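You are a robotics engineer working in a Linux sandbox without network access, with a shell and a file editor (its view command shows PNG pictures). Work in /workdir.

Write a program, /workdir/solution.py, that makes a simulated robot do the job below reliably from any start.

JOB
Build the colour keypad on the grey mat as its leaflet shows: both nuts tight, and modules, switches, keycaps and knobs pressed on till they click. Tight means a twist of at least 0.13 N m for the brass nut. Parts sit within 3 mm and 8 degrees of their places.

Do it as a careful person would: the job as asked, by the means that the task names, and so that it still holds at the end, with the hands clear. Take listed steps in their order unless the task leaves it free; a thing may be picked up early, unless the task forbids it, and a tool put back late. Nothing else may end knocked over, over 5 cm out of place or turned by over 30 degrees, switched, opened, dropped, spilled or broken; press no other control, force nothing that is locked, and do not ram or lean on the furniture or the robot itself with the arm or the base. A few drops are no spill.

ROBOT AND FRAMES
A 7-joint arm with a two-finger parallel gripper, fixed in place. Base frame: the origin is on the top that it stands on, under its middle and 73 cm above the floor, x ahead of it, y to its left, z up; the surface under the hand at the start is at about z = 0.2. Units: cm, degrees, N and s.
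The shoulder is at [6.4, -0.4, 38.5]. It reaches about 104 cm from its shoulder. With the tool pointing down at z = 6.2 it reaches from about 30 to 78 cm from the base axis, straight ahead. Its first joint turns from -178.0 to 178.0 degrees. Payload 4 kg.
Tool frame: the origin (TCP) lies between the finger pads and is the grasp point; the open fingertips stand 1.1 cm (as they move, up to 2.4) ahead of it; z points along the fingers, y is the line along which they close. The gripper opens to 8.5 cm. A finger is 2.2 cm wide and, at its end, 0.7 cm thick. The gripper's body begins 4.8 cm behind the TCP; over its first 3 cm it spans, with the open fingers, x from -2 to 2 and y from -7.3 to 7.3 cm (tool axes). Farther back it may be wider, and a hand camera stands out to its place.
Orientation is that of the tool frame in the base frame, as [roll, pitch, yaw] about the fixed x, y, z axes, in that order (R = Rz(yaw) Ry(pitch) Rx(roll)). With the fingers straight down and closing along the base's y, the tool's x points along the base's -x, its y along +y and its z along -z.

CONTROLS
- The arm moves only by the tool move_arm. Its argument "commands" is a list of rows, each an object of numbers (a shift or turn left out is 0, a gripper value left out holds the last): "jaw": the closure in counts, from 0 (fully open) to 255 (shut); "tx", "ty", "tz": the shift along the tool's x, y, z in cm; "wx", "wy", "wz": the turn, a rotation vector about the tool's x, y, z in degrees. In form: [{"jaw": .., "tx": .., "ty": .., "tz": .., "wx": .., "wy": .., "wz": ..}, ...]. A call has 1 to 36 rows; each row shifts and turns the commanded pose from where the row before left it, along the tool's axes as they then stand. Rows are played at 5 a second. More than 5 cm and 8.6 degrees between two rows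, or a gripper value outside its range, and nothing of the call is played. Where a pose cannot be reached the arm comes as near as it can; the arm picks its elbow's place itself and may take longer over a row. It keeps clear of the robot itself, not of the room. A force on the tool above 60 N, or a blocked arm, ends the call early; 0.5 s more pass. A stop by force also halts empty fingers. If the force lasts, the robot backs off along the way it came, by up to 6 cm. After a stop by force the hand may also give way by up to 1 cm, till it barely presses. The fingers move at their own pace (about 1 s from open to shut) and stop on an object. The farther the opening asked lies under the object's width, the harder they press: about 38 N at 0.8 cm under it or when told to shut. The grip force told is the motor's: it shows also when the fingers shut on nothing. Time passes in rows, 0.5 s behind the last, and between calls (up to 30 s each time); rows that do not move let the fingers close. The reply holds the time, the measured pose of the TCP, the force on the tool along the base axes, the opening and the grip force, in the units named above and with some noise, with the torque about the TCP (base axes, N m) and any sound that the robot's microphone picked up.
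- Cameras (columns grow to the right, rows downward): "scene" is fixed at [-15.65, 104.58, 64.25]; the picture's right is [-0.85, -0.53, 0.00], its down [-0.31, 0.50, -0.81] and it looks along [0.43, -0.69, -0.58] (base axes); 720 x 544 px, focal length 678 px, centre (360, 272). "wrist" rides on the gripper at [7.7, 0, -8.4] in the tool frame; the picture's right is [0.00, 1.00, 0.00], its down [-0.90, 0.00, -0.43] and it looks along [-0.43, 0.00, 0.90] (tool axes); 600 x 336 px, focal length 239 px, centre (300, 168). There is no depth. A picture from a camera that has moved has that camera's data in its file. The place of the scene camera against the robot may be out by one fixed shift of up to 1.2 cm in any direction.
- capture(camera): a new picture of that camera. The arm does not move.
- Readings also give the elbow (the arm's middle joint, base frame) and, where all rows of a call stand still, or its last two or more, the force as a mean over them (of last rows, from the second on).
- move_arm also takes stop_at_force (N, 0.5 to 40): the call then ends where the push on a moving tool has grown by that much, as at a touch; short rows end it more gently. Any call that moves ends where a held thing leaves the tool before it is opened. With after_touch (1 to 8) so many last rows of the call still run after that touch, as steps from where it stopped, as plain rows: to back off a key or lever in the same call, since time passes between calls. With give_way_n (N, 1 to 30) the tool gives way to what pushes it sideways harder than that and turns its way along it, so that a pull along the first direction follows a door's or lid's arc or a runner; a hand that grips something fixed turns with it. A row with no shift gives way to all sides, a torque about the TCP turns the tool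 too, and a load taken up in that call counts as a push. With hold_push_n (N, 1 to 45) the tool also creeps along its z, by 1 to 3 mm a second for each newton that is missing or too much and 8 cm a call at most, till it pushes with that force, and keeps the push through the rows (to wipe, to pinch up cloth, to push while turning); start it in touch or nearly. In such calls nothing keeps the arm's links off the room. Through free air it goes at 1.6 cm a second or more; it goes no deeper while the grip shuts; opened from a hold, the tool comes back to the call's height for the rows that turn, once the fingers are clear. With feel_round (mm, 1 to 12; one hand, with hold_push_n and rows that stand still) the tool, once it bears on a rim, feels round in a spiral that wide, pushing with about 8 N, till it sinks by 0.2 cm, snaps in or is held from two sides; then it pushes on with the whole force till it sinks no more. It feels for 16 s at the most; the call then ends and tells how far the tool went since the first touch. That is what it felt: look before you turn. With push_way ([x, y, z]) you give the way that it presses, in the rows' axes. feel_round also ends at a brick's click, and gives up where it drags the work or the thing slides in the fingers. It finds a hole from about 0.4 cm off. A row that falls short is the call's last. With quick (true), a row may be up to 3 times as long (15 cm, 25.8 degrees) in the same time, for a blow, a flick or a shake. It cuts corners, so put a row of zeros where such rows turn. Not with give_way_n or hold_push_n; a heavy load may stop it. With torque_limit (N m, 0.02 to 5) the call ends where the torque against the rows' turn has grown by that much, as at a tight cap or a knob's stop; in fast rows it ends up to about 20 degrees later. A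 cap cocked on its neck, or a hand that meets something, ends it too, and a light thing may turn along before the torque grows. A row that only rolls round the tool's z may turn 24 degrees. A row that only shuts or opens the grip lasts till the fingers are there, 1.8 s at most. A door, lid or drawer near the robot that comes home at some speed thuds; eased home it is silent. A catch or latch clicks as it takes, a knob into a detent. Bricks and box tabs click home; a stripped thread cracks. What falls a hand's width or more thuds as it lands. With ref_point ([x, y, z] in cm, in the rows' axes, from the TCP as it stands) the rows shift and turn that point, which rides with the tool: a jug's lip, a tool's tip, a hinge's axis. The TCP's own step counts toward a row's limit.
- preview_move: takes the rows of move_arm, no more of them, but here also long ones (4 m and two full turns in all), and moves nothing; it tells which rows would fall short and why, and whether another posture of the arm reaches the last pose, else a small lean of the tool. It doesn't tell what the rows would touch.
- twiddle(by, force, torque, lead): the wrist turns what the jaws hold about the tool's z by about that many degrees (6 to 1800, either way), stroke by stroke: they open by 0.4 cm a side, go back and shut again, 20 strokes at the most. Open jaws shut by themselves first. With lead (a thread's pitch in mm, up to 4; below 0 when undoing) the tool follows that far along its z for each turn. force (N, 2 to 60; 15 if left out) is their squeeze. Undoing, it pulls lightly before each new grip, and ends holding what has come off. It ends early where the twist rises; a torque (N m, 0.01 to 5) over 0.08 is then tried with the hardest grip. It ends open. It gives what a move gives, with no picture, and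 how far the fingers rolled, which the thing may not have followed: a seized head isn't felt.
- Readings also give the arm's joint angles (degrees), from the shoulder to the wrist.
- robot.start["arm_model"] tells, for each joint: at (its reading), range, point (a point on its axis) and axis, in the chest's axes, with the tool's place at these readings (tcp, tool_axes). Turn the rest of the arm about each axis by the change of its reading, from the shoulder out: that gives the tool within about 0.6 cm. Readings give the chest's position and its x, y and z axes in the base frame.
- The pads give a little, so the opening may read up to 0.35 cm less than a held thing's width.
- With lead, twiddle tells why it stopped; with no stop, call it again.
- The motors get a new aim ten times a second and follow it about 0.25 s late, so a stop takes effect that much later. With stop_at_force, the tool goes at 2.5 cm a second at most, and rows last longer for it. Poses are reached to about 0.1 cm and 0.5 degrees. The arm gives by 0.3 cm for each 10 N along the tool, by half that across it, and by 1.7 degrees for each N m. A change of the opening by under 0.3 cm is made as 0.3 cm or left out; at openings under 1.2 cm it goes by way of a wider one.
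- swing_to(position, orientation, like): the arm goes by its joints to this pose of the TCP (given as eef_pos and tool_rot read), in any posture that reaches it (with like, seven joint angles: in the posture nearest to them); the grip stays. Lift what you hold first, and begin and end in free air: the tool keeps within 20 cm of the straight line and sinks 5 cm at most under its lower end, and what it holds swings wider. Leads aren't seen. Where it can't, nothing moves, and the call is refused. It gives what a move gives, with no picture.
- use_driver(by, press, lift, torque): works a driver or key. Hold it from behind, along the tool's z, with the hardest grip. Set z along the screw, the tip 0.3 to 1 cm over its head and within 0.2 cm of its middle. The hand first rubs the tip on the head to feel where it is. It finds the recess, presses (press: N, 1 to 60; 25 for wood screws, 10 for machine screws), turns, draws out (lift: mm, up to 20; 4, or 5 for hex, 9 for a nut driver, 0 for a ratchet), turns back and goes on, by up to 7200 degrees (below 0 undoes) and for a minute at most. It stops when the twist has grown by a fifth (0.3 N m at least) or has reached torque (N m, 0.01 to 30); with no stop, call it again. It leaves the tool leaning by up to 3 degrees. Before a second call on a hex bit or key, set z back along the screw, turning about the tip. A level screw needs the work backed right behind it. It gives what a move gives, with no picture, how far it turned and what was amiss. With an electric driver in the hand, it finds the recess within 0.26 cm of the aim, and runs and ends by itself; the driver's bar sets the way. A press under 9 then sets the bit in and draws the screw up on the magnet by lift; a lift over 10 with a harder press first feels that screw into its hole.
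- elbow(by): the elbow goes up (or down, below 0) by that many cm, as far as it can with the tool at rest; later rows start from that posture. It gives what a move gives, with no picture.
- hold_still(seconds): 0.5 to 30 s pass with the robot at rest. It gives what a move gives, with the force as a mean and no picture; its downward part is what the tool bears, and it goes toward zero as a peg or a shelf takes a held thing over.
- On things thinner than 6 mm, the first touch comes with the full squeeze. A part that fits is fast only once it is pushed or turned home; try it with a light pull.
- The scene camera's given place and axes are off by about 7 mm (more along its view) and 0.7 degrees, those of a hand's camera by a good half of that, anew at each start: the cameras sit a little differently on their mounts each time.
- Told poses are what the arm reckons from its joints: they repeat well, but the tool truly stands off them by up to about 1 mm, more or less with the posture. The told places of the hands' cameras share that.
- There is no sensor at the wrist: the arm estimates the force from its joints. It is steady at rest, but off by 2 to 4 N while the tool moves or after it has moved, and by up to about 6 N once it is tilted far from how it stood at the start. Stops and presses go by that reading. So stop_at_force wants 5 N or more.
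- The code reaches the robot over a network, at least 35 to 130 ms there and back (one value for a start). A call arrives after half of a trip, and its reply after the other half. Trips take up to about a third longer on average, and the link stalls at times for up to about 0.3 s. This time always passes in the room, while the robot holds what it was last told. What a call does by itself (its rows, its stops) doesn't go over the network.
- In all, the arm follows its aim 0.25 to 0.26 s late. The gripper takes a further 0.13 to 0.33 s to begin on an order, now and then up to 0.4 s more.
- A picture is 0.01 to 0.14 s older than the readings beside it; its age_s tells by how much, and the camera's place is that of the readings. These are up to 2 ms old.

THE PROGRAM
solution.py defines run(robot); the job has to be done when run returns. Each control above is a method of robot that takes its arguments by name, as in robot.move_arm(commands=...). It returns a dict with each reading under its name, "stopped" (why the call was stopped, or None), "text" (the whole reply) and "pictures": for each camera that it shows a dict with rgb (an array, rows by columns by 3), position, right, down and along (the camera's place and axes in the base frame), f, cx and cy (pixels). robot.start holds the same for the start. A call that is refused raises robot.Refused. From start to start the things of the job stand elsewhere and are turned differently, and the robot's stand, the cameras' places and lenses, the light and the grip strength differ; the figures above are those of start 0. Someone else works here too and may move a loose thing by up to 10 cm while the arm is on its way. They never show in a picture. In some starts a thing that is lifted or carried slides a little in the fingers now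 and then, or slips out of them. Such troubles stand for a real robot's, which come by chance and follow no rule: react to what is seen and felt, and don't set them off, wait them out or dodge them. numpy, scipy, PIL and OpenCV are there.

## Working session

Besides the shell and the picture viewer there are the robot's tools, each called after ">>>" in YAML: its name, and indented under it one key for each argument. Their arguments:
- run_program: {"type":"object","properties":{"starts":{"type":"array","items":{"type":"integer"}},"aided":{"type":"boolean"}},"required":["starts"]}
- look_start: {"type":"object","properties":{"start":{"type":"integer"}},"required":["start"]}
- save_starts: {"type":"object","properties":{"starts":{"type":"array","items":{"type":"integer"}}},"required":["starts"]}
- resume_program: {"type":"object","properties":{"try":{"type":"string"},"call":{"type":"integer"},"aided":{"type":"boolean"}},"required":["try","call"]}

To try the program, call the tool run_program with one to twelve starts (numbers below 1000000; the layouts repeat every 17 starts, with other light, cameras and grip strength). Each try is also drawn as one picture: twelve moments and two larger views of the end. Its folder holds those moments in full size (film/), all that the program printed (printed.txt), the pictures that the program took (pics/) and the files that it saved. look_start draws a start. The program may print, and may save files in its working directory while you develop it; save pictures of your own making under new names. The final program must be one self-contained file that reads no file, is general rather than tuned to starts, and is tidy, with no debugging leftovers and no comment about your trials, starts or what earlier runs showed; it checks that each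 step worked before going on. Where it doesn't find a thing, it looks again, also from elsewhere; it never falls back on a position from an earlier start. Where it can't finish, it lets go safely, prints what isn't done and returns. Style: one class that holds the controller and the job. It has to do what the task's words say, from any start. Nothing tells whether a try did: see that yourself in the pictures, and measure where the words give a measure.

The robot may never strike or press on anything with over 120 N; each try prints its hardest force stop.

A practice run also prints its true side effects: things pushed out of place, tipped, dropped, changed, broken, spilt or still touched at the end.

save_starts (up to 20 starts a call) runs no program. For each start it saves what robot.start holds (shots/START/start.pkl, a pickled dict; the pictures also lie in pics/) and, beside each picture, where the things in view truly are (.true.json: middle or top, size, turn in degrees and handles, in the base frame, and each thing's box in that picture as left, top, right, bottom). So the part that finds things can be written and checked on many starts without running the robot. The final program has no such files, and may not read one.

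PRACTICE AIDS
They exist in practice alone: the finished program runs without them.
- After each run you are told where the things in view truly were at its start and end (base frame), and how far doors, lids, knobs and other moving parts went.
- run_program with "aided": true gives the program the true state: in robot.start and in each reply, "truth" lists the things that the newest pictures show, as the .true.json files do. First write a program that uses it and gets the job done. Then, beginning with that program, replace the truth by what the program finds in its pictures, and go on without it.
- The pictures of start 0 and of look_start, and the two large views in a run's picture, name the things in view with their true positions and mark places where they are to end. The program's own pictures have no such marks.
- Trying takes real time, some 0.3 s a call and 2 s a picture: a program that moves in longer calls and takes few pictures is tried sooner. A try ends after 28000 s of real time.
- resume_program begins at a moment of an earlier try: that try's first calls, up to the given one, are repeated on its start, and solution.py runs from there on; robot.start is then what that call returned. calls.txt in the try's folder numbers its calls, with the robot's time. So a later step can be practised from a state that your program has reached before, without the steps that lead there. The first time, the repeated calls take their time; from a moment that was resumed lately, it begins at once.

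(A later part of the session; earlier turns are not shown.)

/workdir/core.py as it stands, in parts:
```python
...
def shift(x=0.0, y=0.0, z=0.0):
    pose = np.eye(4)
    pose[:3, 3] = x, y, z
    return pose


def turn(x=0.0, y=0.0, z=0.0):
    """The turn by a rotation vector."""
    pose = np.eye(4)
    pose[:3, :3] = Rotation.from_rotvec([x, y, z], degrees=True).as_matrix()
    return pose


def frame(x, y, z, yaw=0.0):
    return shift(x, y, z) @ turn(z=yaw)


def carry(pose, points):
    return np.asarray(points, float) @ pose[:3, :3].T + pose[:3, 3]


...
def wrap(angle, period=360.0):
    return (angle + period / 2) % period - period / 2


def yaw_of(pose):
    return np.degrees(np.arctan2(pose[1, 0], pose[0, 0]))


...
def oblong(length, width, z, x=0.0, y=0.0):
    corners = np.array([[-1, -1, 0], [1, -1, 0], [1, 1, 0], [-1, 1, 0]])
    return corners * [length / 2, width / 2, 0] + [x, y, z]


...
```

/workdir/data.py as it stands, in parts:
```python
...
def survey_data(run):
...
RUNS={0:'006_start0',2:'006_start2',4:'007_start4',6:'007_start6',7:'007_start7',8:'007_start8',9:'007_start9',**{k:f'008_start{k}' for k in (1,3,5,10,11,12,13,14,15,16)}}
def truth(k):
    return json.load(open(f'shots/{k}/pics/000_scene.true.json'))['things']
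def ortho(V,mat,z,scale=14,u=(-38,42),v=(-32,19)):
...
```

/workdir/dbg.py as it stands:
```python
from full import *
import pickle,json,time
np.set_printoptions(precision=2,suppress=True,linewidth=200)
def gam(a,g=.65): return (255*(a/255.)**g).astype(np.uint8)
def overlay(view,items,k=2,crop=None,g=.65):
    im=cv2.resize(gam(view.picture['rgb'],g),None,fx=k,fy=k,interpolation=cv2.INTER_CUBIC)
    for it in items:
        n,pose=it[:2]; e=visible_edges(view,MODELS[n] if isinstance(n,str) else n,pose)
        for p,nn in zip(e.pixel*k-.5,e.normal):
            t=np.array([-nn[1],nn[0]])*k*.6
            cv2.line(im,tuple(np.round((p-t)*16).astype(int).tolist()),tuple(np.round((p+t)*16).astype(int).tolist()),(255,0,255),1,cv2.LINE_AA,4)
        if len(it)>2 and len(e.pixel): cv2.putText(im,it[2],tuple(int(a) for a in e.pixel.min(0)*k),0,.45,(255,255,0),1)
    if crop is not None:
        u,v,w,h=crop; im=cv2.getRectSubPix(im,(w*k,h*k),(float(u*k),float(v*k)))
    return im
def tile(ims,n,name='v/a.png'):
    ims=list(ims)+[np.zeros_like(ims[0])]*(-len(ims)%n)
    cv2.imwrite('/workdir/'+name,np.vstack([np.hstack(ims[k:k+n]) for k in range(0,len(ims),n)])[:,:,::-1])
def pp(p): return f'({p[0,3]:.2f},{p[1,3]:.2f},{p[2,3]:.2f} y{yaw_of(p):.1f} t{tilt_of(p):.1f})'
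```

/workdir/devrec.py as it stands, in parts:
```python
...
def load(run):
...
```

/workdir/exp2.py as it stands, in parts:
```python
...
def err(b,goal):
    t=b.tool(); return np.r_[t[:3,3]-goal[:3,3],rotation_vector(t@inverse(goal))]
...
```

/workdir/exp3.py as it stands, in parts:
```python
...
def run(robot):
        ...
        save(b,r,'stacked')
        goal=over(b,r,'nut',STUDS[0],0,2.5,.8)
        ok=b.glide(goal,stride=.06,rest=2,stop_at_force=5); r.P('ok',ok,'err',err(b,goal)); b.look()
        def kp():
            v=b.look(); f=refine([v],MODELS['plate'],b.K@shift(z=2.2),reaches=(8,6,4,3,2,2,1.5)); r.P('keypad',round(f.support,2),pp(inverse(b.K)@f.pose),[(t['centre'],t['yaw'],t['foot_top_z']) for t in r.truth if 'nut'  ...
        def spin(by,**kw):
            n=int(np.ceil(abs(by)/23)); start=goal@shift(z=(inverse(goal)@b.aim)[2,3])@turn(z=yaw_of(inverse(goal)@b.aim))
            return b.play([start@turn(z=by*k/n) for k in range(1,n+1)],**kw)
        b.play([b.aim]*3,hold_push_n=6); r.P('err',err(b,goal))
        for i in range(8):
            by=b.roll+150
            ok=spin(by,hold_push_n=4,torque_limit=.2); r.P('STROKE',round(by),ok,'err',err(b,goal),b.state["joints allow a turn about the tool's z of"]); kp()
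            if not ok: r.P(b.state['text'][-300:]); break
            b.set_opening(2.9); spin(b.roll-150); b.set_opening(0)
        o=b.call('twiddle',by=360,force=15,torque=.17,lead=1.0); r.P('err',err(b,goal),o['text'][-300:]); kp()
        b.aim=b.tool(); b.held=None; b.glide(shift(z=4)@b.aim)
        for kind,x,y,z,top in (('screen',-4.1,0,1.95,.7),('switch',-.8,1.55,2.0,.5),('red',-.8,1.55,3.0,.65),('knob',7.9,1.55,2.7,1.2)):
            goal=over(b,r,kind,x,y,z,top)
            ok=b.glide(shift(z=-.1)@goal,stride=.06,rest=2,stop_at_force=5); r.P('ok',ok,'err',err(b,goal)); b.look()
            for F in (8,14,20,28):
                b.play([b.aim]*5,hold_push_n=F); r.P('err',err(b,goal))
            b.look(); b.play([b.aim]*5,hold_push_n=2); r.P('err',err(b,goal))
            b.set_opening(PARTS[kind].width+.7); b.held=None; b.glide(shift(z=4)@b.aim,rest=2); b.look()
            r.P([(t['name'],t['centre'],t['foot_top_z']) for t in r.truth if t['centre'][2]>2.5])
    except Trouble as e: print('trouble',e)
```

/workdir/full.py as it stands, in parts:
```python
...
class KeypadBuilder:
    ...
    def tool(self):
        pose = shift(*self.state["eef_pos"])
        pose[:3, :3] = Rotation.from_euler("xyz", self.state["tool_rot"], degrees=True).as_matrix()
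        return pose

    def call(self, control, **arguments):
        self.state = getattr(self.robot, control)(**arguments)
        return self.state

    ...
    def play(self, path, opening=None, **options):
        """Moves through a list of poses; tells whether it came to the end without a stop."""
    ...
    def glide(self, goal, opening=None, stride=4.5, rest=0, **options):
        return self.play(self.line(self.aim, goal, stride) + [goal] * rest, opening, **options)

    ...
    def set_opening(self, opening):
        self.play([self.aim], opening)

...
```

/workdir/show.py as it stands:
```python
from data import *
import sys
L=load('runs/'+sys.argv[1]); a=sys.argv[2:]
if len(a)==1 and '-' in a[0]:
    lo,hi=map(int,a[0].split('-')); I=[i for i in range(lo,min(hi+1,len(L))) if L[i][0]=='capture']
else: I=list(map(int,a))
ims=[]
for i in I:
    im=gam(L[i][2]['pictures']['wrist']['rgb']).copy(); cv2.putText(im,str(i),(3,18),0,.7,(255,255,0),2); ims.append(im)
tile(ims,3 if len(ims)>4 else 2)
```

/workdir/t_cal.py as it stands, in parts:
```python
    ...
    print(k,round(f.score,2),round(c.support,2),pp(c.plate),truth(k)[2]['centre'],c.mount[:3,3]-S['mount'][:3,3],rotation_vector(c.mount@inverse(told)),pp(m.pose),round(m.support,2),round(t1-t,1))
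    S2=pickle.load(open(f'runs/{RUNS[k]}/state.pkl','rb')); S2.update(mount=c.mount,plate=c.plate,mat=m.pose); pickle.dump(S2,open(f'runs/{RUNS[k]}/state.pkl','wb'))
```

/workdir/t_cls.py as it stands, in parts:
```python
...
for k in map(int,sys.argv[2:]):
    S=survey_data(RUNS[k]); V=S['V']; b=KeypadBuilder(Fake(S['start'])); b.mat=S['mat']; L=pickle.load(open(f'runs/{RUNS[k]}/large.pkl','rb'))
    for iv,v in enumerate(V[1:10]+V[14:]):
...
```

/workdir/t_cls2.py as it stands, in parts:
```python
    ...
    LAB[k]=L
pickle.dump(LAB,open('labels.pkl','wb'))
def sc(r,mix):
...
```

```bash
cd /workdir; tail -n 12 runs/015_start4/log.txt | sed 's/ j \[.*\] t/ t/' | cut -c1-300; python3 show.py 015_start4 33 36 56 61 67 73 78 82 90 94 103 111 117 122 126 134 140 2>&1 | tail -n 2; python3 - <<'E'
from devrec import load
L=load('runs/015_start4'); print([i+45 for i in range(len(L)) if L[i][0]=='capture'])
E
```

```text
err [ 0.06 -0.03  0.19  0.14 -0.14  0.15]
#188 move5 {'hold_push_n': 20} [40.78, 8.81, 5.75] [-179.9, -0.3, 45.2] F [-0.5, -1.3, 19.5] Tz 0.05 w 1.75 29.8  {'heard': 'snap'} t359.8 r298
err [ 0.03 -0.03  0.09  0.14  0.    0.15]
#189 move5 {'hold_push_n': 28} [40.81, 8.85, 5.57] [-179.9, -0.4, 45.2] F [-1.4, -2.3, 26.4] Tz 0.14 w 1.75 29.4   t361.4 r301
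err [ 0.06  0.01 -0.09  0.21 -0.07  0.15]
#190 capture 
#191 move5 {'hold_push_n': 2} [40.78, 8.85, 5.59] [-179.9, -0.3, 45.2] F [2.8, -1.7, 1.7] Tz 0.13 w 1.75 29.6   t363.1 r304
err [ 0.03  0.01 -0.07  0.14  0.    0.15]
#192 move1  [40.78, 8.85, 5.58] [-179.9, -0.3, 45.2] F [2.8, -1.6, 1.6] Tz 0.13 w 2.48 0.0   t364.4 r306
#193 move3  [40.71, 8.88, 9.65] [-179.9, -0.3, 45.2] F [1.9, 1.2, 0.6] Tz -0.06 w 2.48 0.1   t365.6 r306
#194 capture 
[('keypad board', [45.3, 15.6, 3.0], [1.8, 4.1]), ('switch plate', [45.3, 15.6, 2.6], [2.4, 2.7]), ('brass nut', [53.0, 23.1, 3.5], [2.8, 4.2]), ('screen module', [48.2, 18.5, 2.9], [2.2, 3.6]), ('key switch', [47.0, 15.1, 3.1], [2.2, 3.9]), ('red keycap', [47.0, 15.1, 4.1], [3.5, 4.7])]
[49, 51, 57, 63, 66, 68, 74, 78, 81, 86, 91, 96, 101, 103, 106, 112, 118, 123, 127, 129, 135, 139, 144, 148, 150, 156, 162, 167, 171, 173, 179, 185, 190, 194]
```

```bash
cd /workdir
python3 show.py 015_start4 29 33 36 56 58 67 78 82 90 99 111 122 134 145 149
```

```text
(no output)
```

View /workdir/v/a.png

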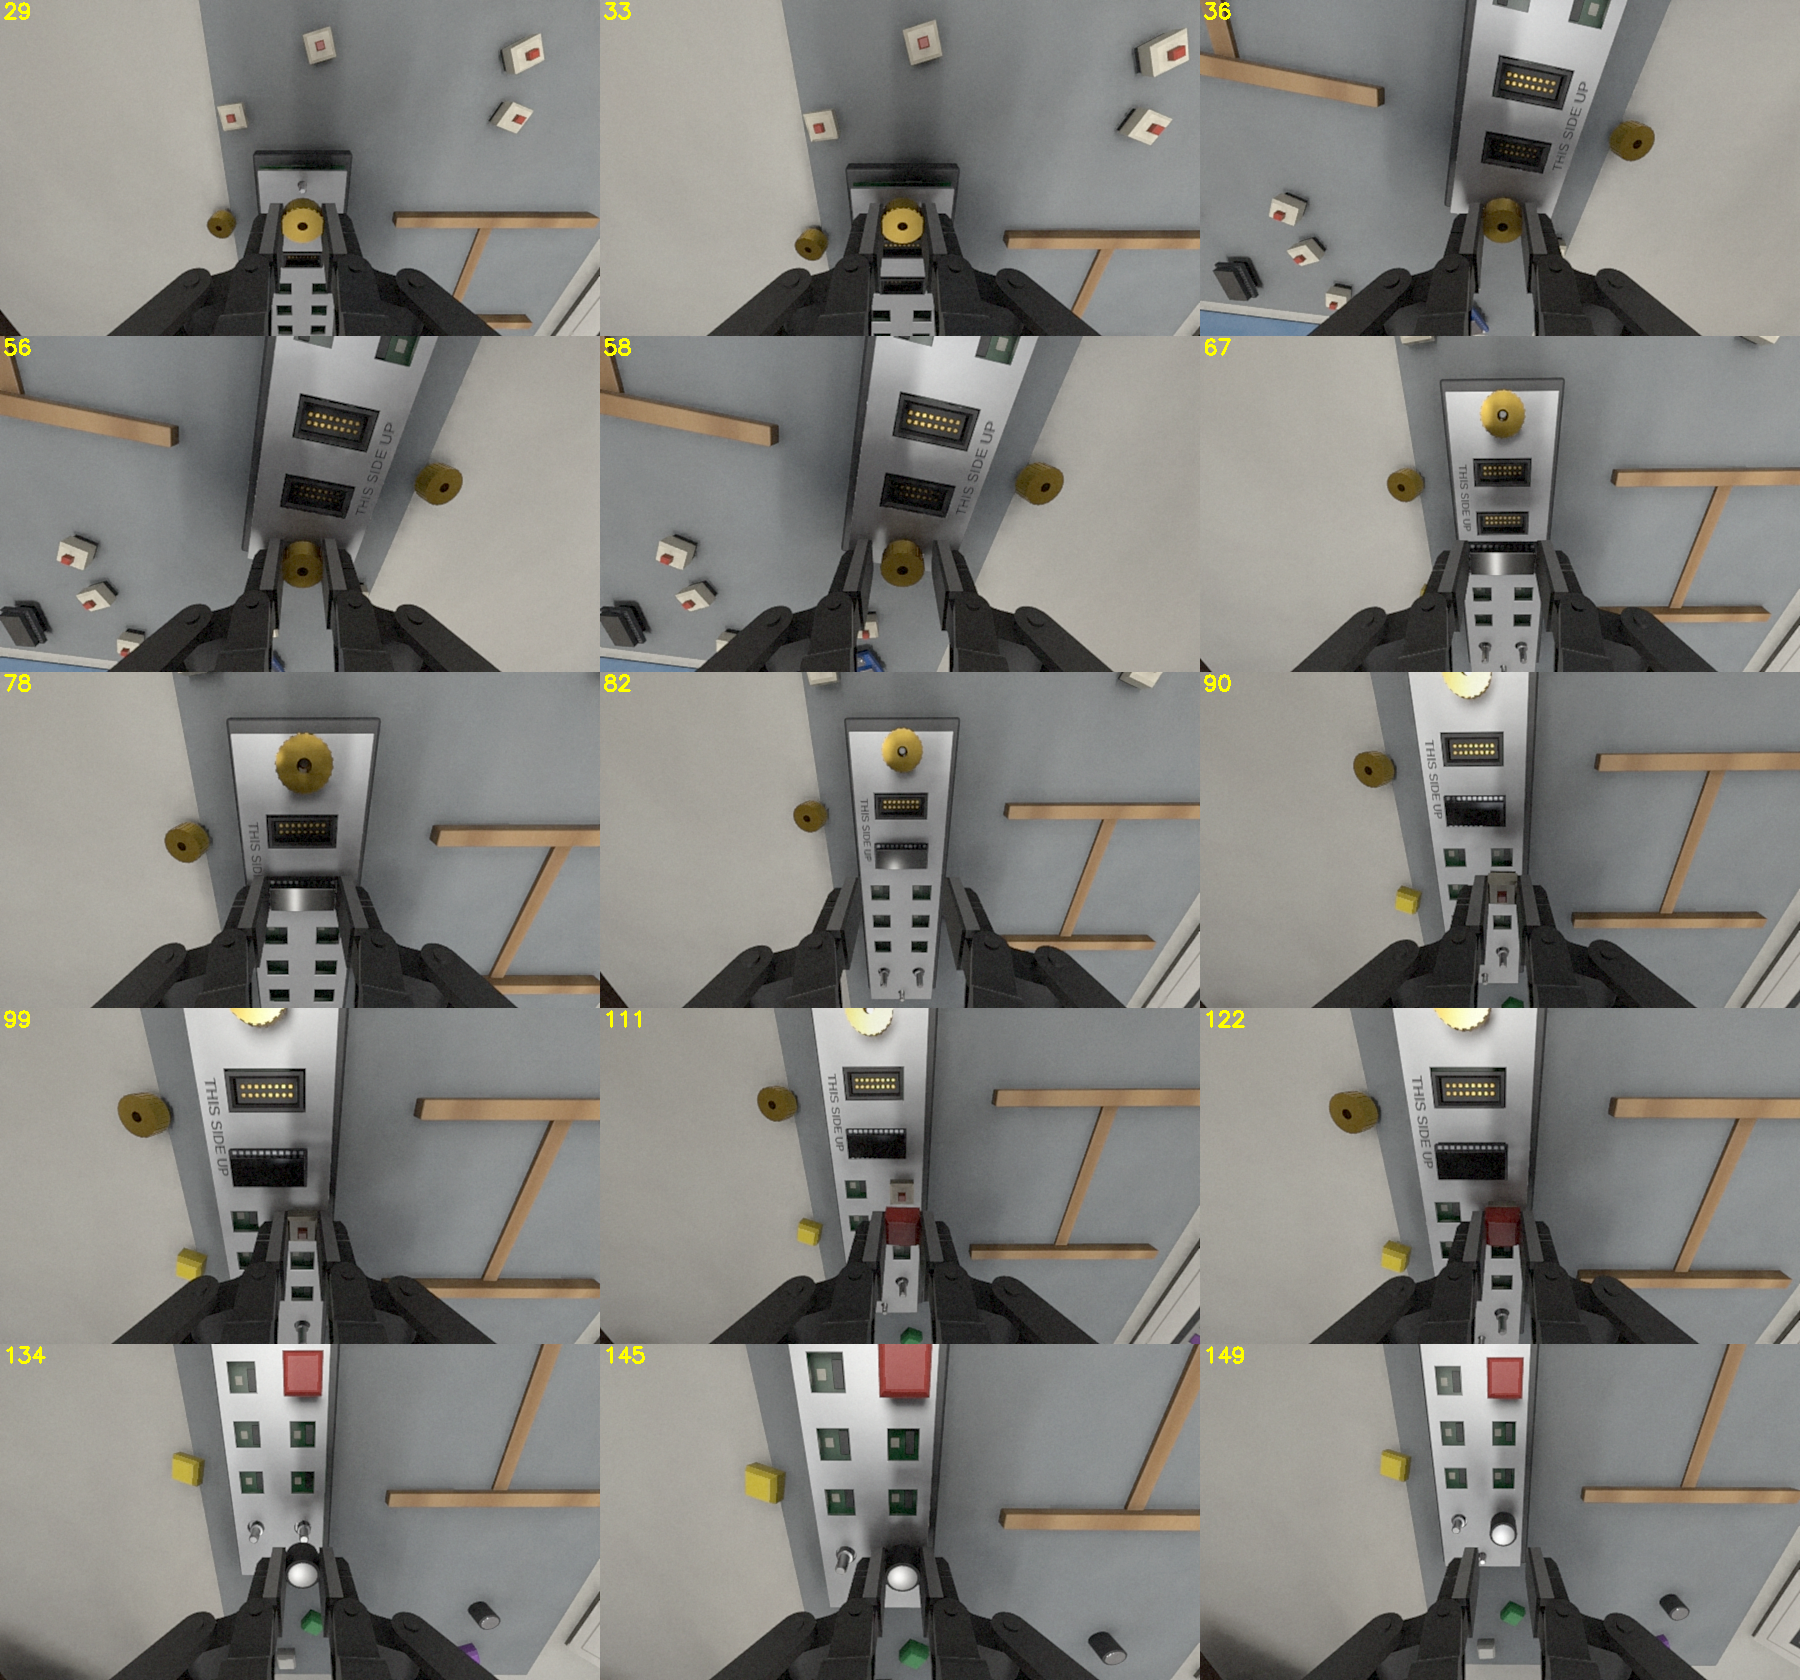

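```bash
cd /workdir; python3 - <<'E'
s=open('exp3.py').read()
a=s.index("        def spin("); z=s.index("    except Trouble")
s=s[:a]+'''        b.play([b.aim]*3,hold_push_n=6); r.P('err',err(b,goal))
        b.play([b.aim@turn(z=20*k) for k in range(1,4)],hold_push_n=5); r.P('err',err(b,goal))
        for i in range(5):
            o=b.call('twiddle',by=1800 if i==0 else 360,force=15,torque=.17,lead=.7); r.P('err',err(b,goal),o['text'][-300:]); kp()
            if o['stopped']: break
        o=b.call('twiddle',by=60,force=15,torque=.17,lead=.7); r.P('err',err(b,goal),o['text'][-300:]); kp()
        b.aim=b.tool(); b.set_opening(0); b.play([b.aim]*5,hold_push_n=15); b.call('hold_still',seconds=1); r.P(b.state['wrist_torque'])
        for i in range(8):
            b.play([b.aim@turn(z=1.5)]*3); r.P(b.state['wrist_torque']); kp()
        b.set_opening(3); b.held=None; b.glide(shift(z=4)@b.aim,rest=2); kp()
'''+s[z:]
open('exp5.py','w').write(s)
E
cp exp5.py solution.py
```

```text
(no output)
```

>>> resume_program:
  try: "011_start4"
  call: 45
  aided: true

```text
start 4: the program ran to its end; ended at 360 s after 69 calls; force stops 0; side effects: none; picture: runs/016_start4/film.png
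truly, at the start (base frame, cm): keypad base middle [45.3, 15.5, 1.9], turned -135.0 degrees; keypad board middle [53.9, 7.6, 2.4], turned -136.0 degrees; switch plate middle [59.7, 1.1, 1.4], turned -135.0 degrees; brass nut middle [62.4, 24.5, 0.9], turned 162.0 degrees; brass nut middle [45.1, 24.5, 0.8], turned 53.0 degrees; radio module middle [62.6, 32.5, 0.9], turned -10.0 degrees; screen module middle [74.8, 18.3, 0.9], turned -40.0 degrees; key switch middle [67.7, 19.5, 1.1], turned 75.0 degrees; key switch middle [59.5, 28.3, 1.1], turned 151.0 degrees; key switch middle [69.7, 24.1, 1.1], turned 129.0 degrees; key switch middle [52.8, 29.3, 1.1], turned 143.0 degrees; key switch middle [72.9, 12.4, 1.1], turned -34.0 degrees; key switch middle [65.5, 16.4, 1.1], turned 115.0 degrees; red keycap middle [36.6, -2.6, 0.8], turned -67.0 degrees; green keycap middle [33.7, 0.3, 0.8], turned -166.0 degrees; blue keycap middle [38.1, -10.4, 0.8], turned -105.0 degrees
truly, at the end (base frame, cm): keypad base middle [45.3, 15.5, 1.9], turned -135.0 degrees; keypad board middle [45.4, 15.5, 3.0], turned -135.0 degrees; switch plate middle [45.4, 15.5, 2.6], turned -135.0 degrees; brass nut middle [53.0, 23.1, 3.4], turned 128.0 degrees; brass nut middle [45.1, 24.5, 0.8], turned 53.0 degrees; radio module middle [62.6, 32.5, 0.9], turned -10.0 degrees; screen module middle [74.8, 18.3, 0.9], turned -40.0 degrees; key switch middle [67.7, 19.5, 1.1], turned 75.0 degrees; key switch middle [59.5, 28.3, 1.1], turned 151.0 degrees; key switch middle [69.7, 24.1, 1.1], turned 129.0 degrees; key switch middle [52.8, 29.3, 1.1], turned 143.0 degrees; key switch middle [72.9, 12.4, 1.1], turned -34.0 degrees; key switch middle [65.5, 16.4, 1.1], turned 115.0 degrees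; red keycap middle [36.6, -2.6, 0.8], turned -67.0 degrees; green keycap middle [33.7, 0.3, 0.8], turned -166.0 degrees; blue keycap middle [38.1, -10.4, 0.8], turned -105.0 degrees
```

```bash
cd /workdir; sed -n '/SAVED over nut/,$p' runs/016_start4/log.txt | grep -v "^wrist_t\|^grip\|^joint\|^elbow\|^chest\|capture" | sed 's/ j \[.*\] t/ t/' | cut -c1-420 | head -90
```

```text
SAVED over nut 76
#77 move21 {'stop_at_force': 5} [52.94, 23.06, 6.24] [-179.7, 0.2, 45.0] F [1.1, -0.1, 2.0] Tz -0.06 w 2.03 30.0 stopped in row 11: TOUCH  t132.5 r29
ok False err [-0.01 -0.08  0.72  0.07  0.35 -0.13]
#79 move3 {'hold_push_n': 6} [52.94, 23.07, 6.23] [-179.8, 0.3, 45.0] F [-0.5, -2.0, 6.3] Tz -0.05 w 2.03 30.1   t133.9 r31
err [-0.01 -0.07  0.71 -0.07  0.35 -0.13]
#80 move3 {'hold_push_n': 5} [52.87, 23.13, 6.0] [179.9, 0.2, -15.0] F [-1.8, 0.1, 1.8] Tz -0.02 w 2.03 30.3   t136.1 r33
err [ -0.08  -0.01   0.48  -0.16   0.18 -60.13]
#81 twid0 {'by': 1800, 'force': 15, 'torque': 0.17, 'lead': 0.7} [52.97, 23.1, 5.91] [179.7, 0.2, -174.9] F [0.7, 1.5, 0.5] Tz -0.14 w 3.15 0.0  {'fingers rolled': 880.0, 'strokes': 6} t198.3 r90
err [  0.02  -0.04   0.39  -0.07  -0.46 139.97] 3, 0.56]
fingers rolled: 880.0
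strokes: 6
keypad 0.83 (-0.10,0.05,2.20 y0.2 t0.0) [([53.0, 23.1, 3.7], -40.0, [3.0, 4.4])]
#83 twid0 {'by': 360, 'force': 15, 'torque': 0.17, 'lead': 0.7} [52.96, 23.11, 5.93] [180.0, 0.4, -174.6] F [-0.7, 1.0, -0.5] Tz -0.04 w 3.15 0.1  {'fingers rolled': 360.0, 'strokes': 3} t230.5 r121
err [  0.01  -0.03   0.41  -0.47  -0.22 140.27] -0.48]
fingers rolled: 360.0
strokes: 3
keypad 0.83 (-0.11,0.03,2.20 y0.1 t0.0) [([53.0, 23.1, 3.6], -40.0, [2.9, 4.3])]
#85 twid0 {'by': 360, 'force': 15, 'torque': 0.17, 'lead': 0.7} [53.08, 23.13, 5.86] [-179.7, 0.3, -174.7] F [1.2, -0.4, -0.2] Tz -0.08 w 3.15 0.0  {'fingers rolled': 360.0, 'strokes': 3} t262.1 r159
err [  0.13  -0.01   0.34  -0.52   0.19 140.17] , -0.08]
fingers rolled: 360.0
strokes: 3
keypad 0.84 (-0.11,0.05,2.20 y0.2 t0.0) [([53.0, 23.1, 3.5], -40.0, [2.8, 4.2])]
#87 twid0 {'by': 360, 'force': 15, 'torque': 0.17, 'lead': 0.7} [52.96, 23.14, 5.8] [-179.4, 0.2, -174.8] F [0.8, 1.2, 1.3] Tz -0.15 w 3.15 0.0  {'fingers rolled': 360.0, 'strokes': 3} t293.7 r194
err [  0.01  -0.     0.28  -0.57   0.6  140.07] 2, 1.35]
fingers rolled: 360.0
strokes: 3
keypad 0.83 (-0.13,0.05,2.20 y0.2 t0.0) [([53.0, 23.1, 3.4], -40.0, [2.7, 4.1])]
#89 twid0 {'by': 360, 'force': 15, 'torque': 0.17, 'lead': 0.7} [53.01, 23.09, 5.78] [179.9, -0.6, -1.6] F [2.5, 1.2, 1.4] Tz -0.09 w 3.15 0.1 the twist at the wrist rose to the torque asked for {'fingers rolled': 181.0, 'strokes': 4} t328.9 r231
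err [  0.06  -0.05   0.26   0.13  -0.61 -46.73] .15
fingers rolled: 181.0
strokes: 4
stopped: the twist at the wrist rose to the torque asked for
keypad 0.67 (-0.11,-0.00,2.20 y-0.1 t0.0) [([53.0, 23.1, 3.4], 134.0, [2.7, 4.1])]
#91 twid0 {'by': 60, 'force': 15, 'torque': 0.17, 'lead': 0.7} [53.02, 23.09, 5.77] [179.9, -0.6, -4.9] F [1.4, 1.0, 0.5] Tz 0.0 w 3.15 0.1 the twist at the wrist rose to the torque asked for {'fingers rolled': 1.0, 'strokes': 2} t340.8 r245
err [  0.07  -0.05   0.25   0.12  -0.62 -50.03] .15
fingers rolled: 1.0
strokes: 2
stopped: the twist at the wrist rose to the torque asked for
keypad 0.73 (-0.09,-0.01,2.20 y-0.1 t0.0) [([53.0, 23.1, 3.4], 130.0, [2.7, 4.1])]
#93 move1  [53.02, 23.09, 5.78] [179.9, -0.6, -4.9] F [2.1, 1.6, 0.5] Tz 0.04 w 2.03 30.0   t342.4 r247
#94 move5 {'hold_push_n': 15} [53.03, 23.1, 5.77] [179.9, -0.6, -4.9] F [-3.1, -1.4, 14.4] Tz -0.01 w 2.03 29.9   t344.0 r249
#95 hold0 {'seconds': 1} [53.03, 23.09, 5.77] [179.9, -0.6, -4.9] F [-2.6, -1.2, 13.7] Tz 0.0 w 2.03 30.0   t345.6 r252
[-0.23, 0.28, 0.0]
#96 move3  [53.04, 23.09, 5.75] [179.8, -0.6, -6.2] F [-3.3, -0.9, 14.2] Tz 0.07 w 2.03 30.0   t346.8 r253
[-0.23, 0.23, 0.07]
keypad 0.77 (-0.09,-0.01,2.20 y-0.1 t0.0) [([53.0, 23.1, 3.4], 130.0, [2.7, 4.1])]
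#98 move3  [53.06, 23.09, 5.73] [179.8, -0.6, -7.4] F [-3.6, -1.2, 13.9] Tz 0.04 w 2.03 29.8   t348.2 r256
[-0.2, 0.12, 0.04]
keypad 0.78 (-0.09,0.01,2.20 y0.0 t0.0) [([53.0, 23.1, 3.4], 130.0, [2.7, 4.1])]
#100 move3  [53.05, 23.1, 5.74] [179.7, -0.6, -9.0] F [-3.0, -1.9, 14.8] Tz 0.08 w 2.03 29.4   t349.5 r259
[-0.36, 0.27, 0.08]
keypad 0.8 (-0.07,-0.03,2.20 y0.0 t0.0) [([53.0, 23.1, 3.4], 129.0, [2.7, 4.1])]
#102 move3  [53.06, 23.09, 5.71] [180.0, -0.7, -10.5] F [-2.1, -1.5, 12.5] Tz 0.14 w 2.03 29.9   t351.2 r262
[-0.34, 0.04, 0.14]
keypad 0.78 (-0.07,-0.04,2.20 y-0.1 t0.0) [([53.0, 23.1, 3.4], 129.0, [2.7, 4.1])]
#104 move3  [53.06, 23.09, 5.7] [179.9, -0.9, -11.8] F [-2.7, -0.8, 11.3] Tz 0.13 w 2.06 29.9   t352.5 r265
[-0.28, -0.2, 0.13]
keypad 0.8 (-0.07,-0.03,2.20 y0.1 t0.0) [([53.0, 23.1, 3.4], 129.0, [2.7, 4.1])]
#106 move3  [53.08, 23.06, 5.67] [179.9, -0.8, -13.4] F [-2.1, -1.1, 11.8] Tz 0.14 w 2.06 29.7   t353.9 r267
[-0.33, 0.13, 0.14]
keypad 0.78 (-0.06,-0.00,2.20 y0.1 t0.0) [([53.0, 23.1, 3.4], 128.0, [2.7, 4.1])]
#108 move3  [53.09, 23.06, 5.65] [179.9, -0.9, -14.8] F [-1.4, -2.1, 9.4] Tz 0.17 w 2.06 29.9   t355.2 r270
[-0.25, -0.06, 0.17]
keypad 0.78 (-0.07,-0.01,2.20 y-0.0 t0.0) [([53.0, 23.1, 3.4], 128.0, [2.7, 4.1])]
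#110 move3  [53.11, 23.05, 5.63] [179.9, -0.6, -16.5] F [-1.2, -2.4, 10.3] Tz 0.11 w 2.06 29.8   t356.6 r272
[-0.15, 0.21, 0.11]
keypad 0.8 (-0.07,-0.01,2.20 y0.0 t0.0) [([53.0, 23.1, 3.4], 128.0, [2.7, 4.1])]
#112 move1  [53.1, 23.05, 5.63] [179.9, -0.5, -16.5] F [1.2, 0.1, -0.9] Tz -0.04 w 2.97 0.1   t358.8 r276
#113 move3  [53.01, 23.09, 9.05] [179.9, -0.6, -16.5] F [3.0, 1.3, 1.6] Tz -0.07 w 2.97 0.0   t360.0 r276
keypad 0.83 (-0.08,0.03,2.20 y0.0 t0.0) [([53.0, 23.1, 3.4], 128.0, [2.7, 4.1])]
```

```bash
cd /workdir
python3 - <<'E'
s=open('exp5.py').read()
a=s.index("        for i in range(5):"); z=s.index("    except Trouble")
s=s[:a]+'''        for i in range(5):
            o=b.call('twiddle',by=900,force=15,torque=.05,lead=.7); r.P('err',err(b,goal)); kp()
            if o['stopped']: break
        for T in (.09,.11,.13,.15,.17,.19,.22,.25,.3,.4):
            o=b.call('twiddle',by=40,force=15,torque=T,lead=.7); kp()
        b.aim=b.tool(); b.held=None; b.glide(shift(z=4)@b.aim,rest=2); kp()
'''+s[z:]
open('exp6.py','w').write(s)
E
cp exp6.py solution.py
```

```text
(no output)
```

>>> resume_program:
  try: "011_start4"
  call: 45
  aided: true

```text
start 4: the program ran to its end; ended at 131 s after 18 calls; force stops 0; side effects: kp board is still touched; picture: runs/017_start4/film.png
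truly, at the start (base frame, cm): keypad base middle [45.3, 15.5, 1.9], turned -135.0 degrees; keypad board middle [53.9, 7.6, 2.4], turned -136.0 degrees; switch plate middle [59.7, 1.1, 1.4], turned -135.0 degrees; brass nut middle [62.4, 24.5, 0.9], turned 162.0 degrees; brass nut middle [45.1, 24.5, 0.8], turned 53.0 degrees; radio module middle [62.6, 32.5, 0.9], turned -10.0 degrees; screen module middle [74.8, 18.3, 0.9], turned -40.0 degrees; key switch middle [67.7, 19.5, 1.1], turned 75.0 degrees; key switch middle [59.5, 28.3, 1.1], turned 151.0 degrees; key switch middle [69.7, 24.1, 1.1], turned 129.0 degrees; key switch middle [52.8, 29.3, 1.1], turned 143.0 degrees; key switch middle [72.9, 12.4, 1.1], turned -34.0 degrees; key switch middle [65.5, 16.4, 1.1], turned 115.0 degrees; red keycap middle [36.6, -2.6, 0.8], turned -67.0 degrees; green keycap middle [33.7, 0.3, 0.8], turned -166.0 degrees; blue keycap middle [38.1, -10.4, 0.8], turned -105.0 degrees
truly, at the end (base frame, cm): keypad base middle [45.3, 15.5, 1.9], turned -135.0 degrees; keypad board middle [45.3, 15.5, 3.0], turned -135.0 degrees; switch plate middle [59.7, 1.1, 1.4], turned -135.0 degrees; brass nut middle [62.4, 24.5, 0.9], turned 162.0 degrees; brass nut middle [45.1, 24.5, 0.8], turned 53.0 degrees; radio module middle [62.6, 32.5, 0.9], turned -10.0 degrees; screen module middle [74.8, 18.3, 0.9], turned -40.0 degrees; key switch middle [67.7, 19.5, 1.1], turned 75.0 degrees; key switch middle [59.5, 28.3, 1.1], turned 151.0 degrees; key switch middle [69.7, 24.1, 1.1], turned 129.0 degrees; key switch middle [52.8, 29.3, 1.1], turned 143.0 degrees; key switch middle [72.9, 12.4, 1.1], turned -34.0 degrees; key switch middle [65.5, 16.4, 1.1], turned 115.0 degrees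; red keycap middle [36.6, -2.6, 0.8], turned -67.0 degrees; green keycap middle [33.7, 0.3, 0.8], turned -166.0 degrees; yellow keycap middle [37.7, 16.9, 0.7], turned -61.0 degrees
trouble not on
```

```bash
cd /workdir; sed -n '/SAVED over nut/,$p' runs/017_start4/log.txt | grep -v "^wrist_t\|^grip\|^joint\|^elbow\|^chest\|capture" | sed 's/ j \[.*\] t/ t/' | cut -c1-320 | head -90
```

```text
(no output)
```

```bash
cd /workdir; cat runs/017_start4/log.txt | grep -v "^wrist_t\|^grip\|^joint\|^elbow\|^chest" | sed 's/ j \[.*\] t/ t/' | cut -c1-420 | head -40; python3 show.py 017_start4 0-20
```

```text
#46 move15 {'stop_at_force': 6} [45.3, 15.39, 4.06] [180.0, 0.1, 45.3] F [1.1, -2.0, -0.4] Tz -0.11 w 5.81 29.9   t94.4 r4
#47 move1  [45.3, 15.39, 4.06] [180.0, 0.1, 45.3] F [1.1, -2.1, 0.1] Tz -0.11 w 7.21 0.1   t95.6 r5
#48 move4  [45.26, 15.39, 9.1] [180.0, 0.0, 45.3] F [2.6, -1.0, -1.2] Tz -0.03 w 7.21 0.0   t97.0 r6
#49 capture 
#50 move8  [59.67, 1.03, 8.05] [-179.8, 0.1, 44.9] F [1.6, 0.7, 1.1] Tz 0.07 w 6.51 0.0   t99.5 r8
#51 capture 
#52 move1  [59.64, 1.07, 4.74] [-179.8, 0.1, 44.8] F [0.5, -0.3, 1.0] Tz -0.05 w 6.51 0.0   t100.7 r10
#53 move6 {'stop_at_force': 9.0} [59.61, 1.04, 2.47] [-179.8, 0.1, 44.9] F [2.0, 1.1, -0.1] Tz -0.1 w 6.51 0.1   t102.5 r11
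#54 move1  [59.61, 1.03, 2.5] [-179.8, 0.1, 44.8] F [1.8, 0.9, 0.3] Tz -0.09 w 5.81 30.0   t104.0 r12
#55 move4  [59.66, 1.02, 8.04] [-179.9, 0.1, 44.8] F [1.4, 1.4, -0.2] Tz -0.12 w 4.3 0.0 stopped in row 4: the held thing left the tool; the commanded pose is now the measured one  t105.3 r13
#56 move10  [45.28, 15.42, 6.72] [-179.9, 0.1, 45.3] F [1.0, 0.0, -0.8] Tz -0.12 w 4.3 0.1   t107.9 r15
#57 capture 
inhand plate 0.17 0.0 d [-0.01  0.02 -0.03] [0.14 0.62 0.19]
#58 move1  [45.27, 15.36, 5.72] [179.8, 0.5, 45.2] F [1.8, 0.3, 1.0] Tz 0.0 w 4.3 0.0   t108.9 r16
#59 swin0  [45.28, 15.46, 5.62] [179.8, 0.5, 45.2] F [2.1, 0.9, -0.2] Tz 0.05 w 4.3 0.2   t109.7 r17
#60 swin0  [45.28, 15.45, 5.62] [179.8, 0.5, 45.3] F [2.2, 0.9, -0.2] Tz 0.05 w 4.3 0.0   t110.5 r17
err [ 0.    0.01  1.95  0.11 -0.19 -0.11]
SAVED over plate 60
#61 move12 {'stop_at_force': 6} [45.25, 15.45, 4.55] [179.9, 0.5, 45.3] F [1.2, 1.5, 1.6] Tz 0.09 w 4.3 0.5 stopped in row 11: TOUCH  t113.4 r19
ok False err [-0.03  0.01  0.88  0.18 -0.12 -0.11]
#62 capture 
#63 move5 {'hold_push_n': 8, 'feel_round': 2} [45.14, 15.4, 4.49] [179.5, 0.0, 45.4] F [3.2, 0.8, 7.4] Tz 0.01 w 4.3 1.2  {'the tool went since the first touch': [-0.11, -0.04, -0.03]} t130.6 r39
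e: [2.77, 0.85, 7.45]
the tool went since the first touch: [-0.11, -0.04, -0.03]
```

View /workdir/v/a.png

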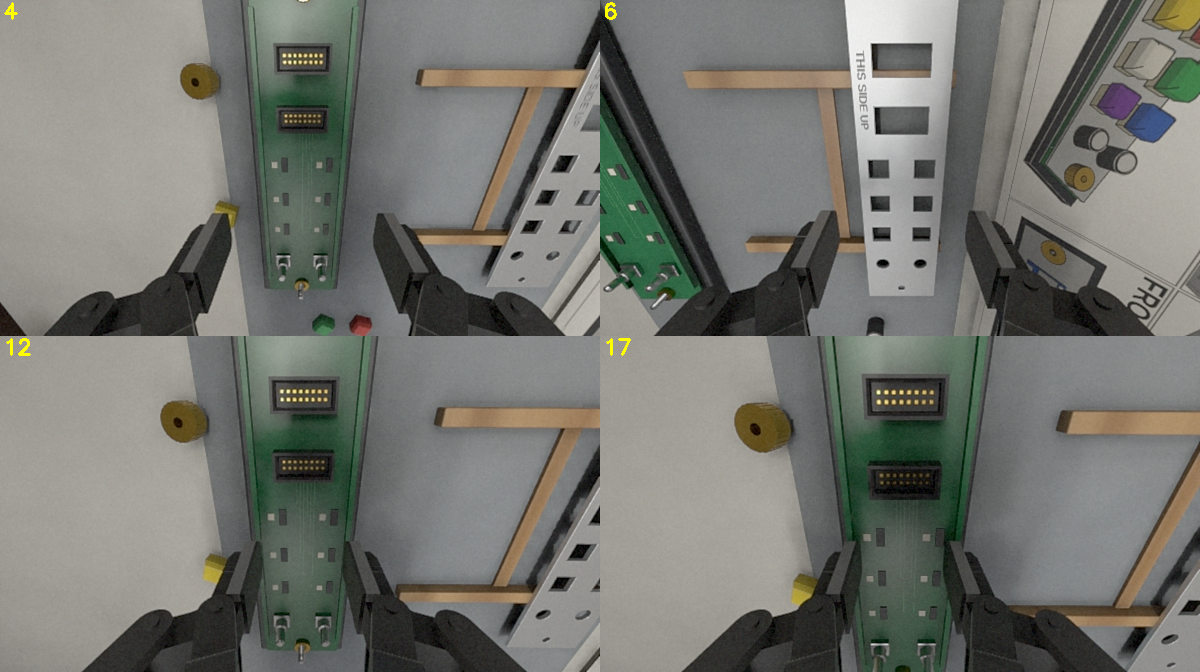

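```bash
cd /workdir
cat > t_lay.py <<'E'
from data import *
lab=pickle.load(open('labels.pkl','rb'))
ims=[]
for k in range(17):
    S=pickle.load(open(f'runs/{RUNS[k]}/state.pkl','rb')); T=pickle.load(open(f'runs/{RUNS[k]}/large.pkl','rb')); M=S['mat']
    tr=truth(k); g={t.kind:t.pose for t in T}
    B=frame(*tr[0]['centre'][:2],0,tr[0]['yaw']); L=inverse(M)@B
    c=carry(L,oblong(25,7,0)); r=norm(carry(B,[(x,0,0) for x in STUDS])[:,:2]-SHOULDER[:2],axis=1)
    print(k,'base u,v,yaw %.1f %.1f %.0f'%(L[0,3],L[1,3],wrap(yaw_of(L),180)),'tilt',tr[0]['tilt'],'off mat by %.1f'%(np.abs(c[:,:2])-MAT_HALF).max(),'r',r.round(0),'| board',pp(inverse(M)@g['board']),'r%.0f'%norm(g['board'][:2,3]-SHOULDER[:2]),'| plate',pp(inverse(M)@g['plate']),'r%.0f'%norm(g['plate'][:2,3]-SHOULDER[:2]))
    if k in (1,2,3,6,10,11,12,13,14,15,16,8):
        D=survey_data(RUNS[k]); im=gam(ortho(D['V'][1:10],M,.8,7)).copy()
        for R in (27,72):
            P=carry(inverse(M),np.c_[6+R*np.cos(np.linspace(0,6.3,200)),R*np.sin(np.linspace(0,6.3,200)),np.zeros(200)])
            cv2.polylines(im,[np.c_[(P[:,0]+38)*7,(19-P[:,1])*7].astype(np.int32)],0,(255,0,0))
        cv2.putText(im,str(k),(5,25),0,.9,(255,255,0),2); ims.append(im)
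tile(ims,3)
E
python3 t_lay.py
```

```text
0 base u,v,yaw -0.7 -8.3 4 tilt 0 off mat by -3.4 r [57. 37.] | board (-0.01,1.03,1.00 y-0.2 t0.0) r50 | plate (0.04,10.28,1.00 y0.1 t0.0) r56
1 base u,v,yaw -0.7 -10.1 -0 tilt 0 off mat by -2.4 r [39. 60.] | board (5.09,3.62,1.00 y2.5 t0.0) r60 | plate (-0.51,10.31,1.00 y0.1 t0.0) r59
2 base u,v,yaw 3.8 -14.4 53 tilt 1 off mat by 10.5 r [32. 41.] | board (26.02,6.89,0.00 y18.9 t0.0) r31 | plate (-2.45,10.84,1.00 y0.0 t0.0) r52
3 base u,v,yaw -1.9 -16.0 -66 tilt 1 off mat by 12.8 r [40. 51.] | board (-0.57,1.06,1.00 y-0.3 t0.0) r48 | plate (0.15,9.28,1.00 y-0.7 t0.0) r51
4 base u,v,yaw -0.7 -10.0 0 tilt 0 off mat by -2.5 r [52. 33.] | board (-1.08,1.62,1.00 y-0.7 t0.0) r48 | plate (-0.57,10.26,1.00 y-0.1 t0.0) r54
5 base u,v,yaw -0.1 -8.4 5 tilt 0 off mat by -3.0 r [47. 31.] | board (-0.56,0.98,1.00 y-0.1 t0.0) r45 | plate (-0.66,10.79,1.00 y-2.4 t0.0) r53
6 base u,v,yaw -2.8 -12.3 -26 tilt 0 off mat by 4.9 r [33. 55.] | board (-4.02,1.55,1.00 y1.7 t0.0) r51 | plate (-0.39,10.36,1.00 y0.1 t0.0) r54
7 base u,v,yaw 1.3 -10.4 -1 tilt 0 off mat by -1.9 r [55. 35.] | board (4.88,1.71,1.00 y0.1 t0.0) r47 | plate (0.63,10.26,1.00 y0.2 t0.0) r56
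8 base u,v,yaw 1.5 -8.7 -3 tilt 0 off mat by -3.1 r [54. 34.] | board (0.45,1.37,1.00 y1.4 t0.0) r50 | plate (-3.19,10.43,1.00 y2.5 t0.0) r59
9 base u,v,yaw 0.6 -7.9 2 tilt 0 off mat by -4.2 r [55. 36.] | board (-2.65,2.60,1.00 y1.1 t0.0) r53 | plate (-0.57,10.29,1.00 y-0.1 t0.0) r56
10 base u,v,yaw -0.4 -10.0 -0 tilt 0 off mat by -2.5 r [56. 36.] | board (24.36,8.21,0.00 y-167.8 t0.0) r38 | plate (-0.50,10.35,1.00 y0.1 t0.0) r56
11 base u,v,yaw -1.2 -16.1 39 tilt 1 off mat by 10.7 r [29. 37.] | board (-0.60,1.05,1.00 y-0.1 t0.0) r42 | plate (-0.57,10.29,1.00 y-0.1 t0.0) r49
12 base u,v,yaw 0.1 -9.7 -2 tilt 0 off mat by -2.3 r [50. 30.] | board (-1.82,-0.51,1.00 y179.3 t0.0) r46 | plate (-0.55,10.24,1.00 y0.2 t0.0) r52
13 base u,v,yaw -0.6 -9.8 -0 tilt 0 off mat by -2.7 r [43. 25.] | board (-0.59,1.02,1.00 y-0.3 t0.0) r40 | plate (-0.31,9.69,1.00 y-3.3 t0.0) r46
14 base u,v,yaw 1.3 -16.3 84 tilt 1 off mat by 13.1 r [40. 37.] | board (-0.55,1.04,1.00 y-0.1 t0.0) r46 | plate (-0.65,8.95,1.00 y-2.3 t0.0) r51
15 base u,v,yaw 2.7 -16.2 -65 tilt 1 off mat by 13.0 r [37. 48.] | board (0.55,1.03,1.00 y-0.1 t0.0) r48 | plate (0.57,10.30,1.00 y0.0 t0.0) r53
16 base u,v,yaw -0.4 -9.7 2 tilt 0 off mat by -2.4 r [43. 25.] | board (0.05,0.37,1.00 y0.3 t0.0) r39 | plate (-0.55,10.26,1.00 y0.1 t0.0) r47
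```

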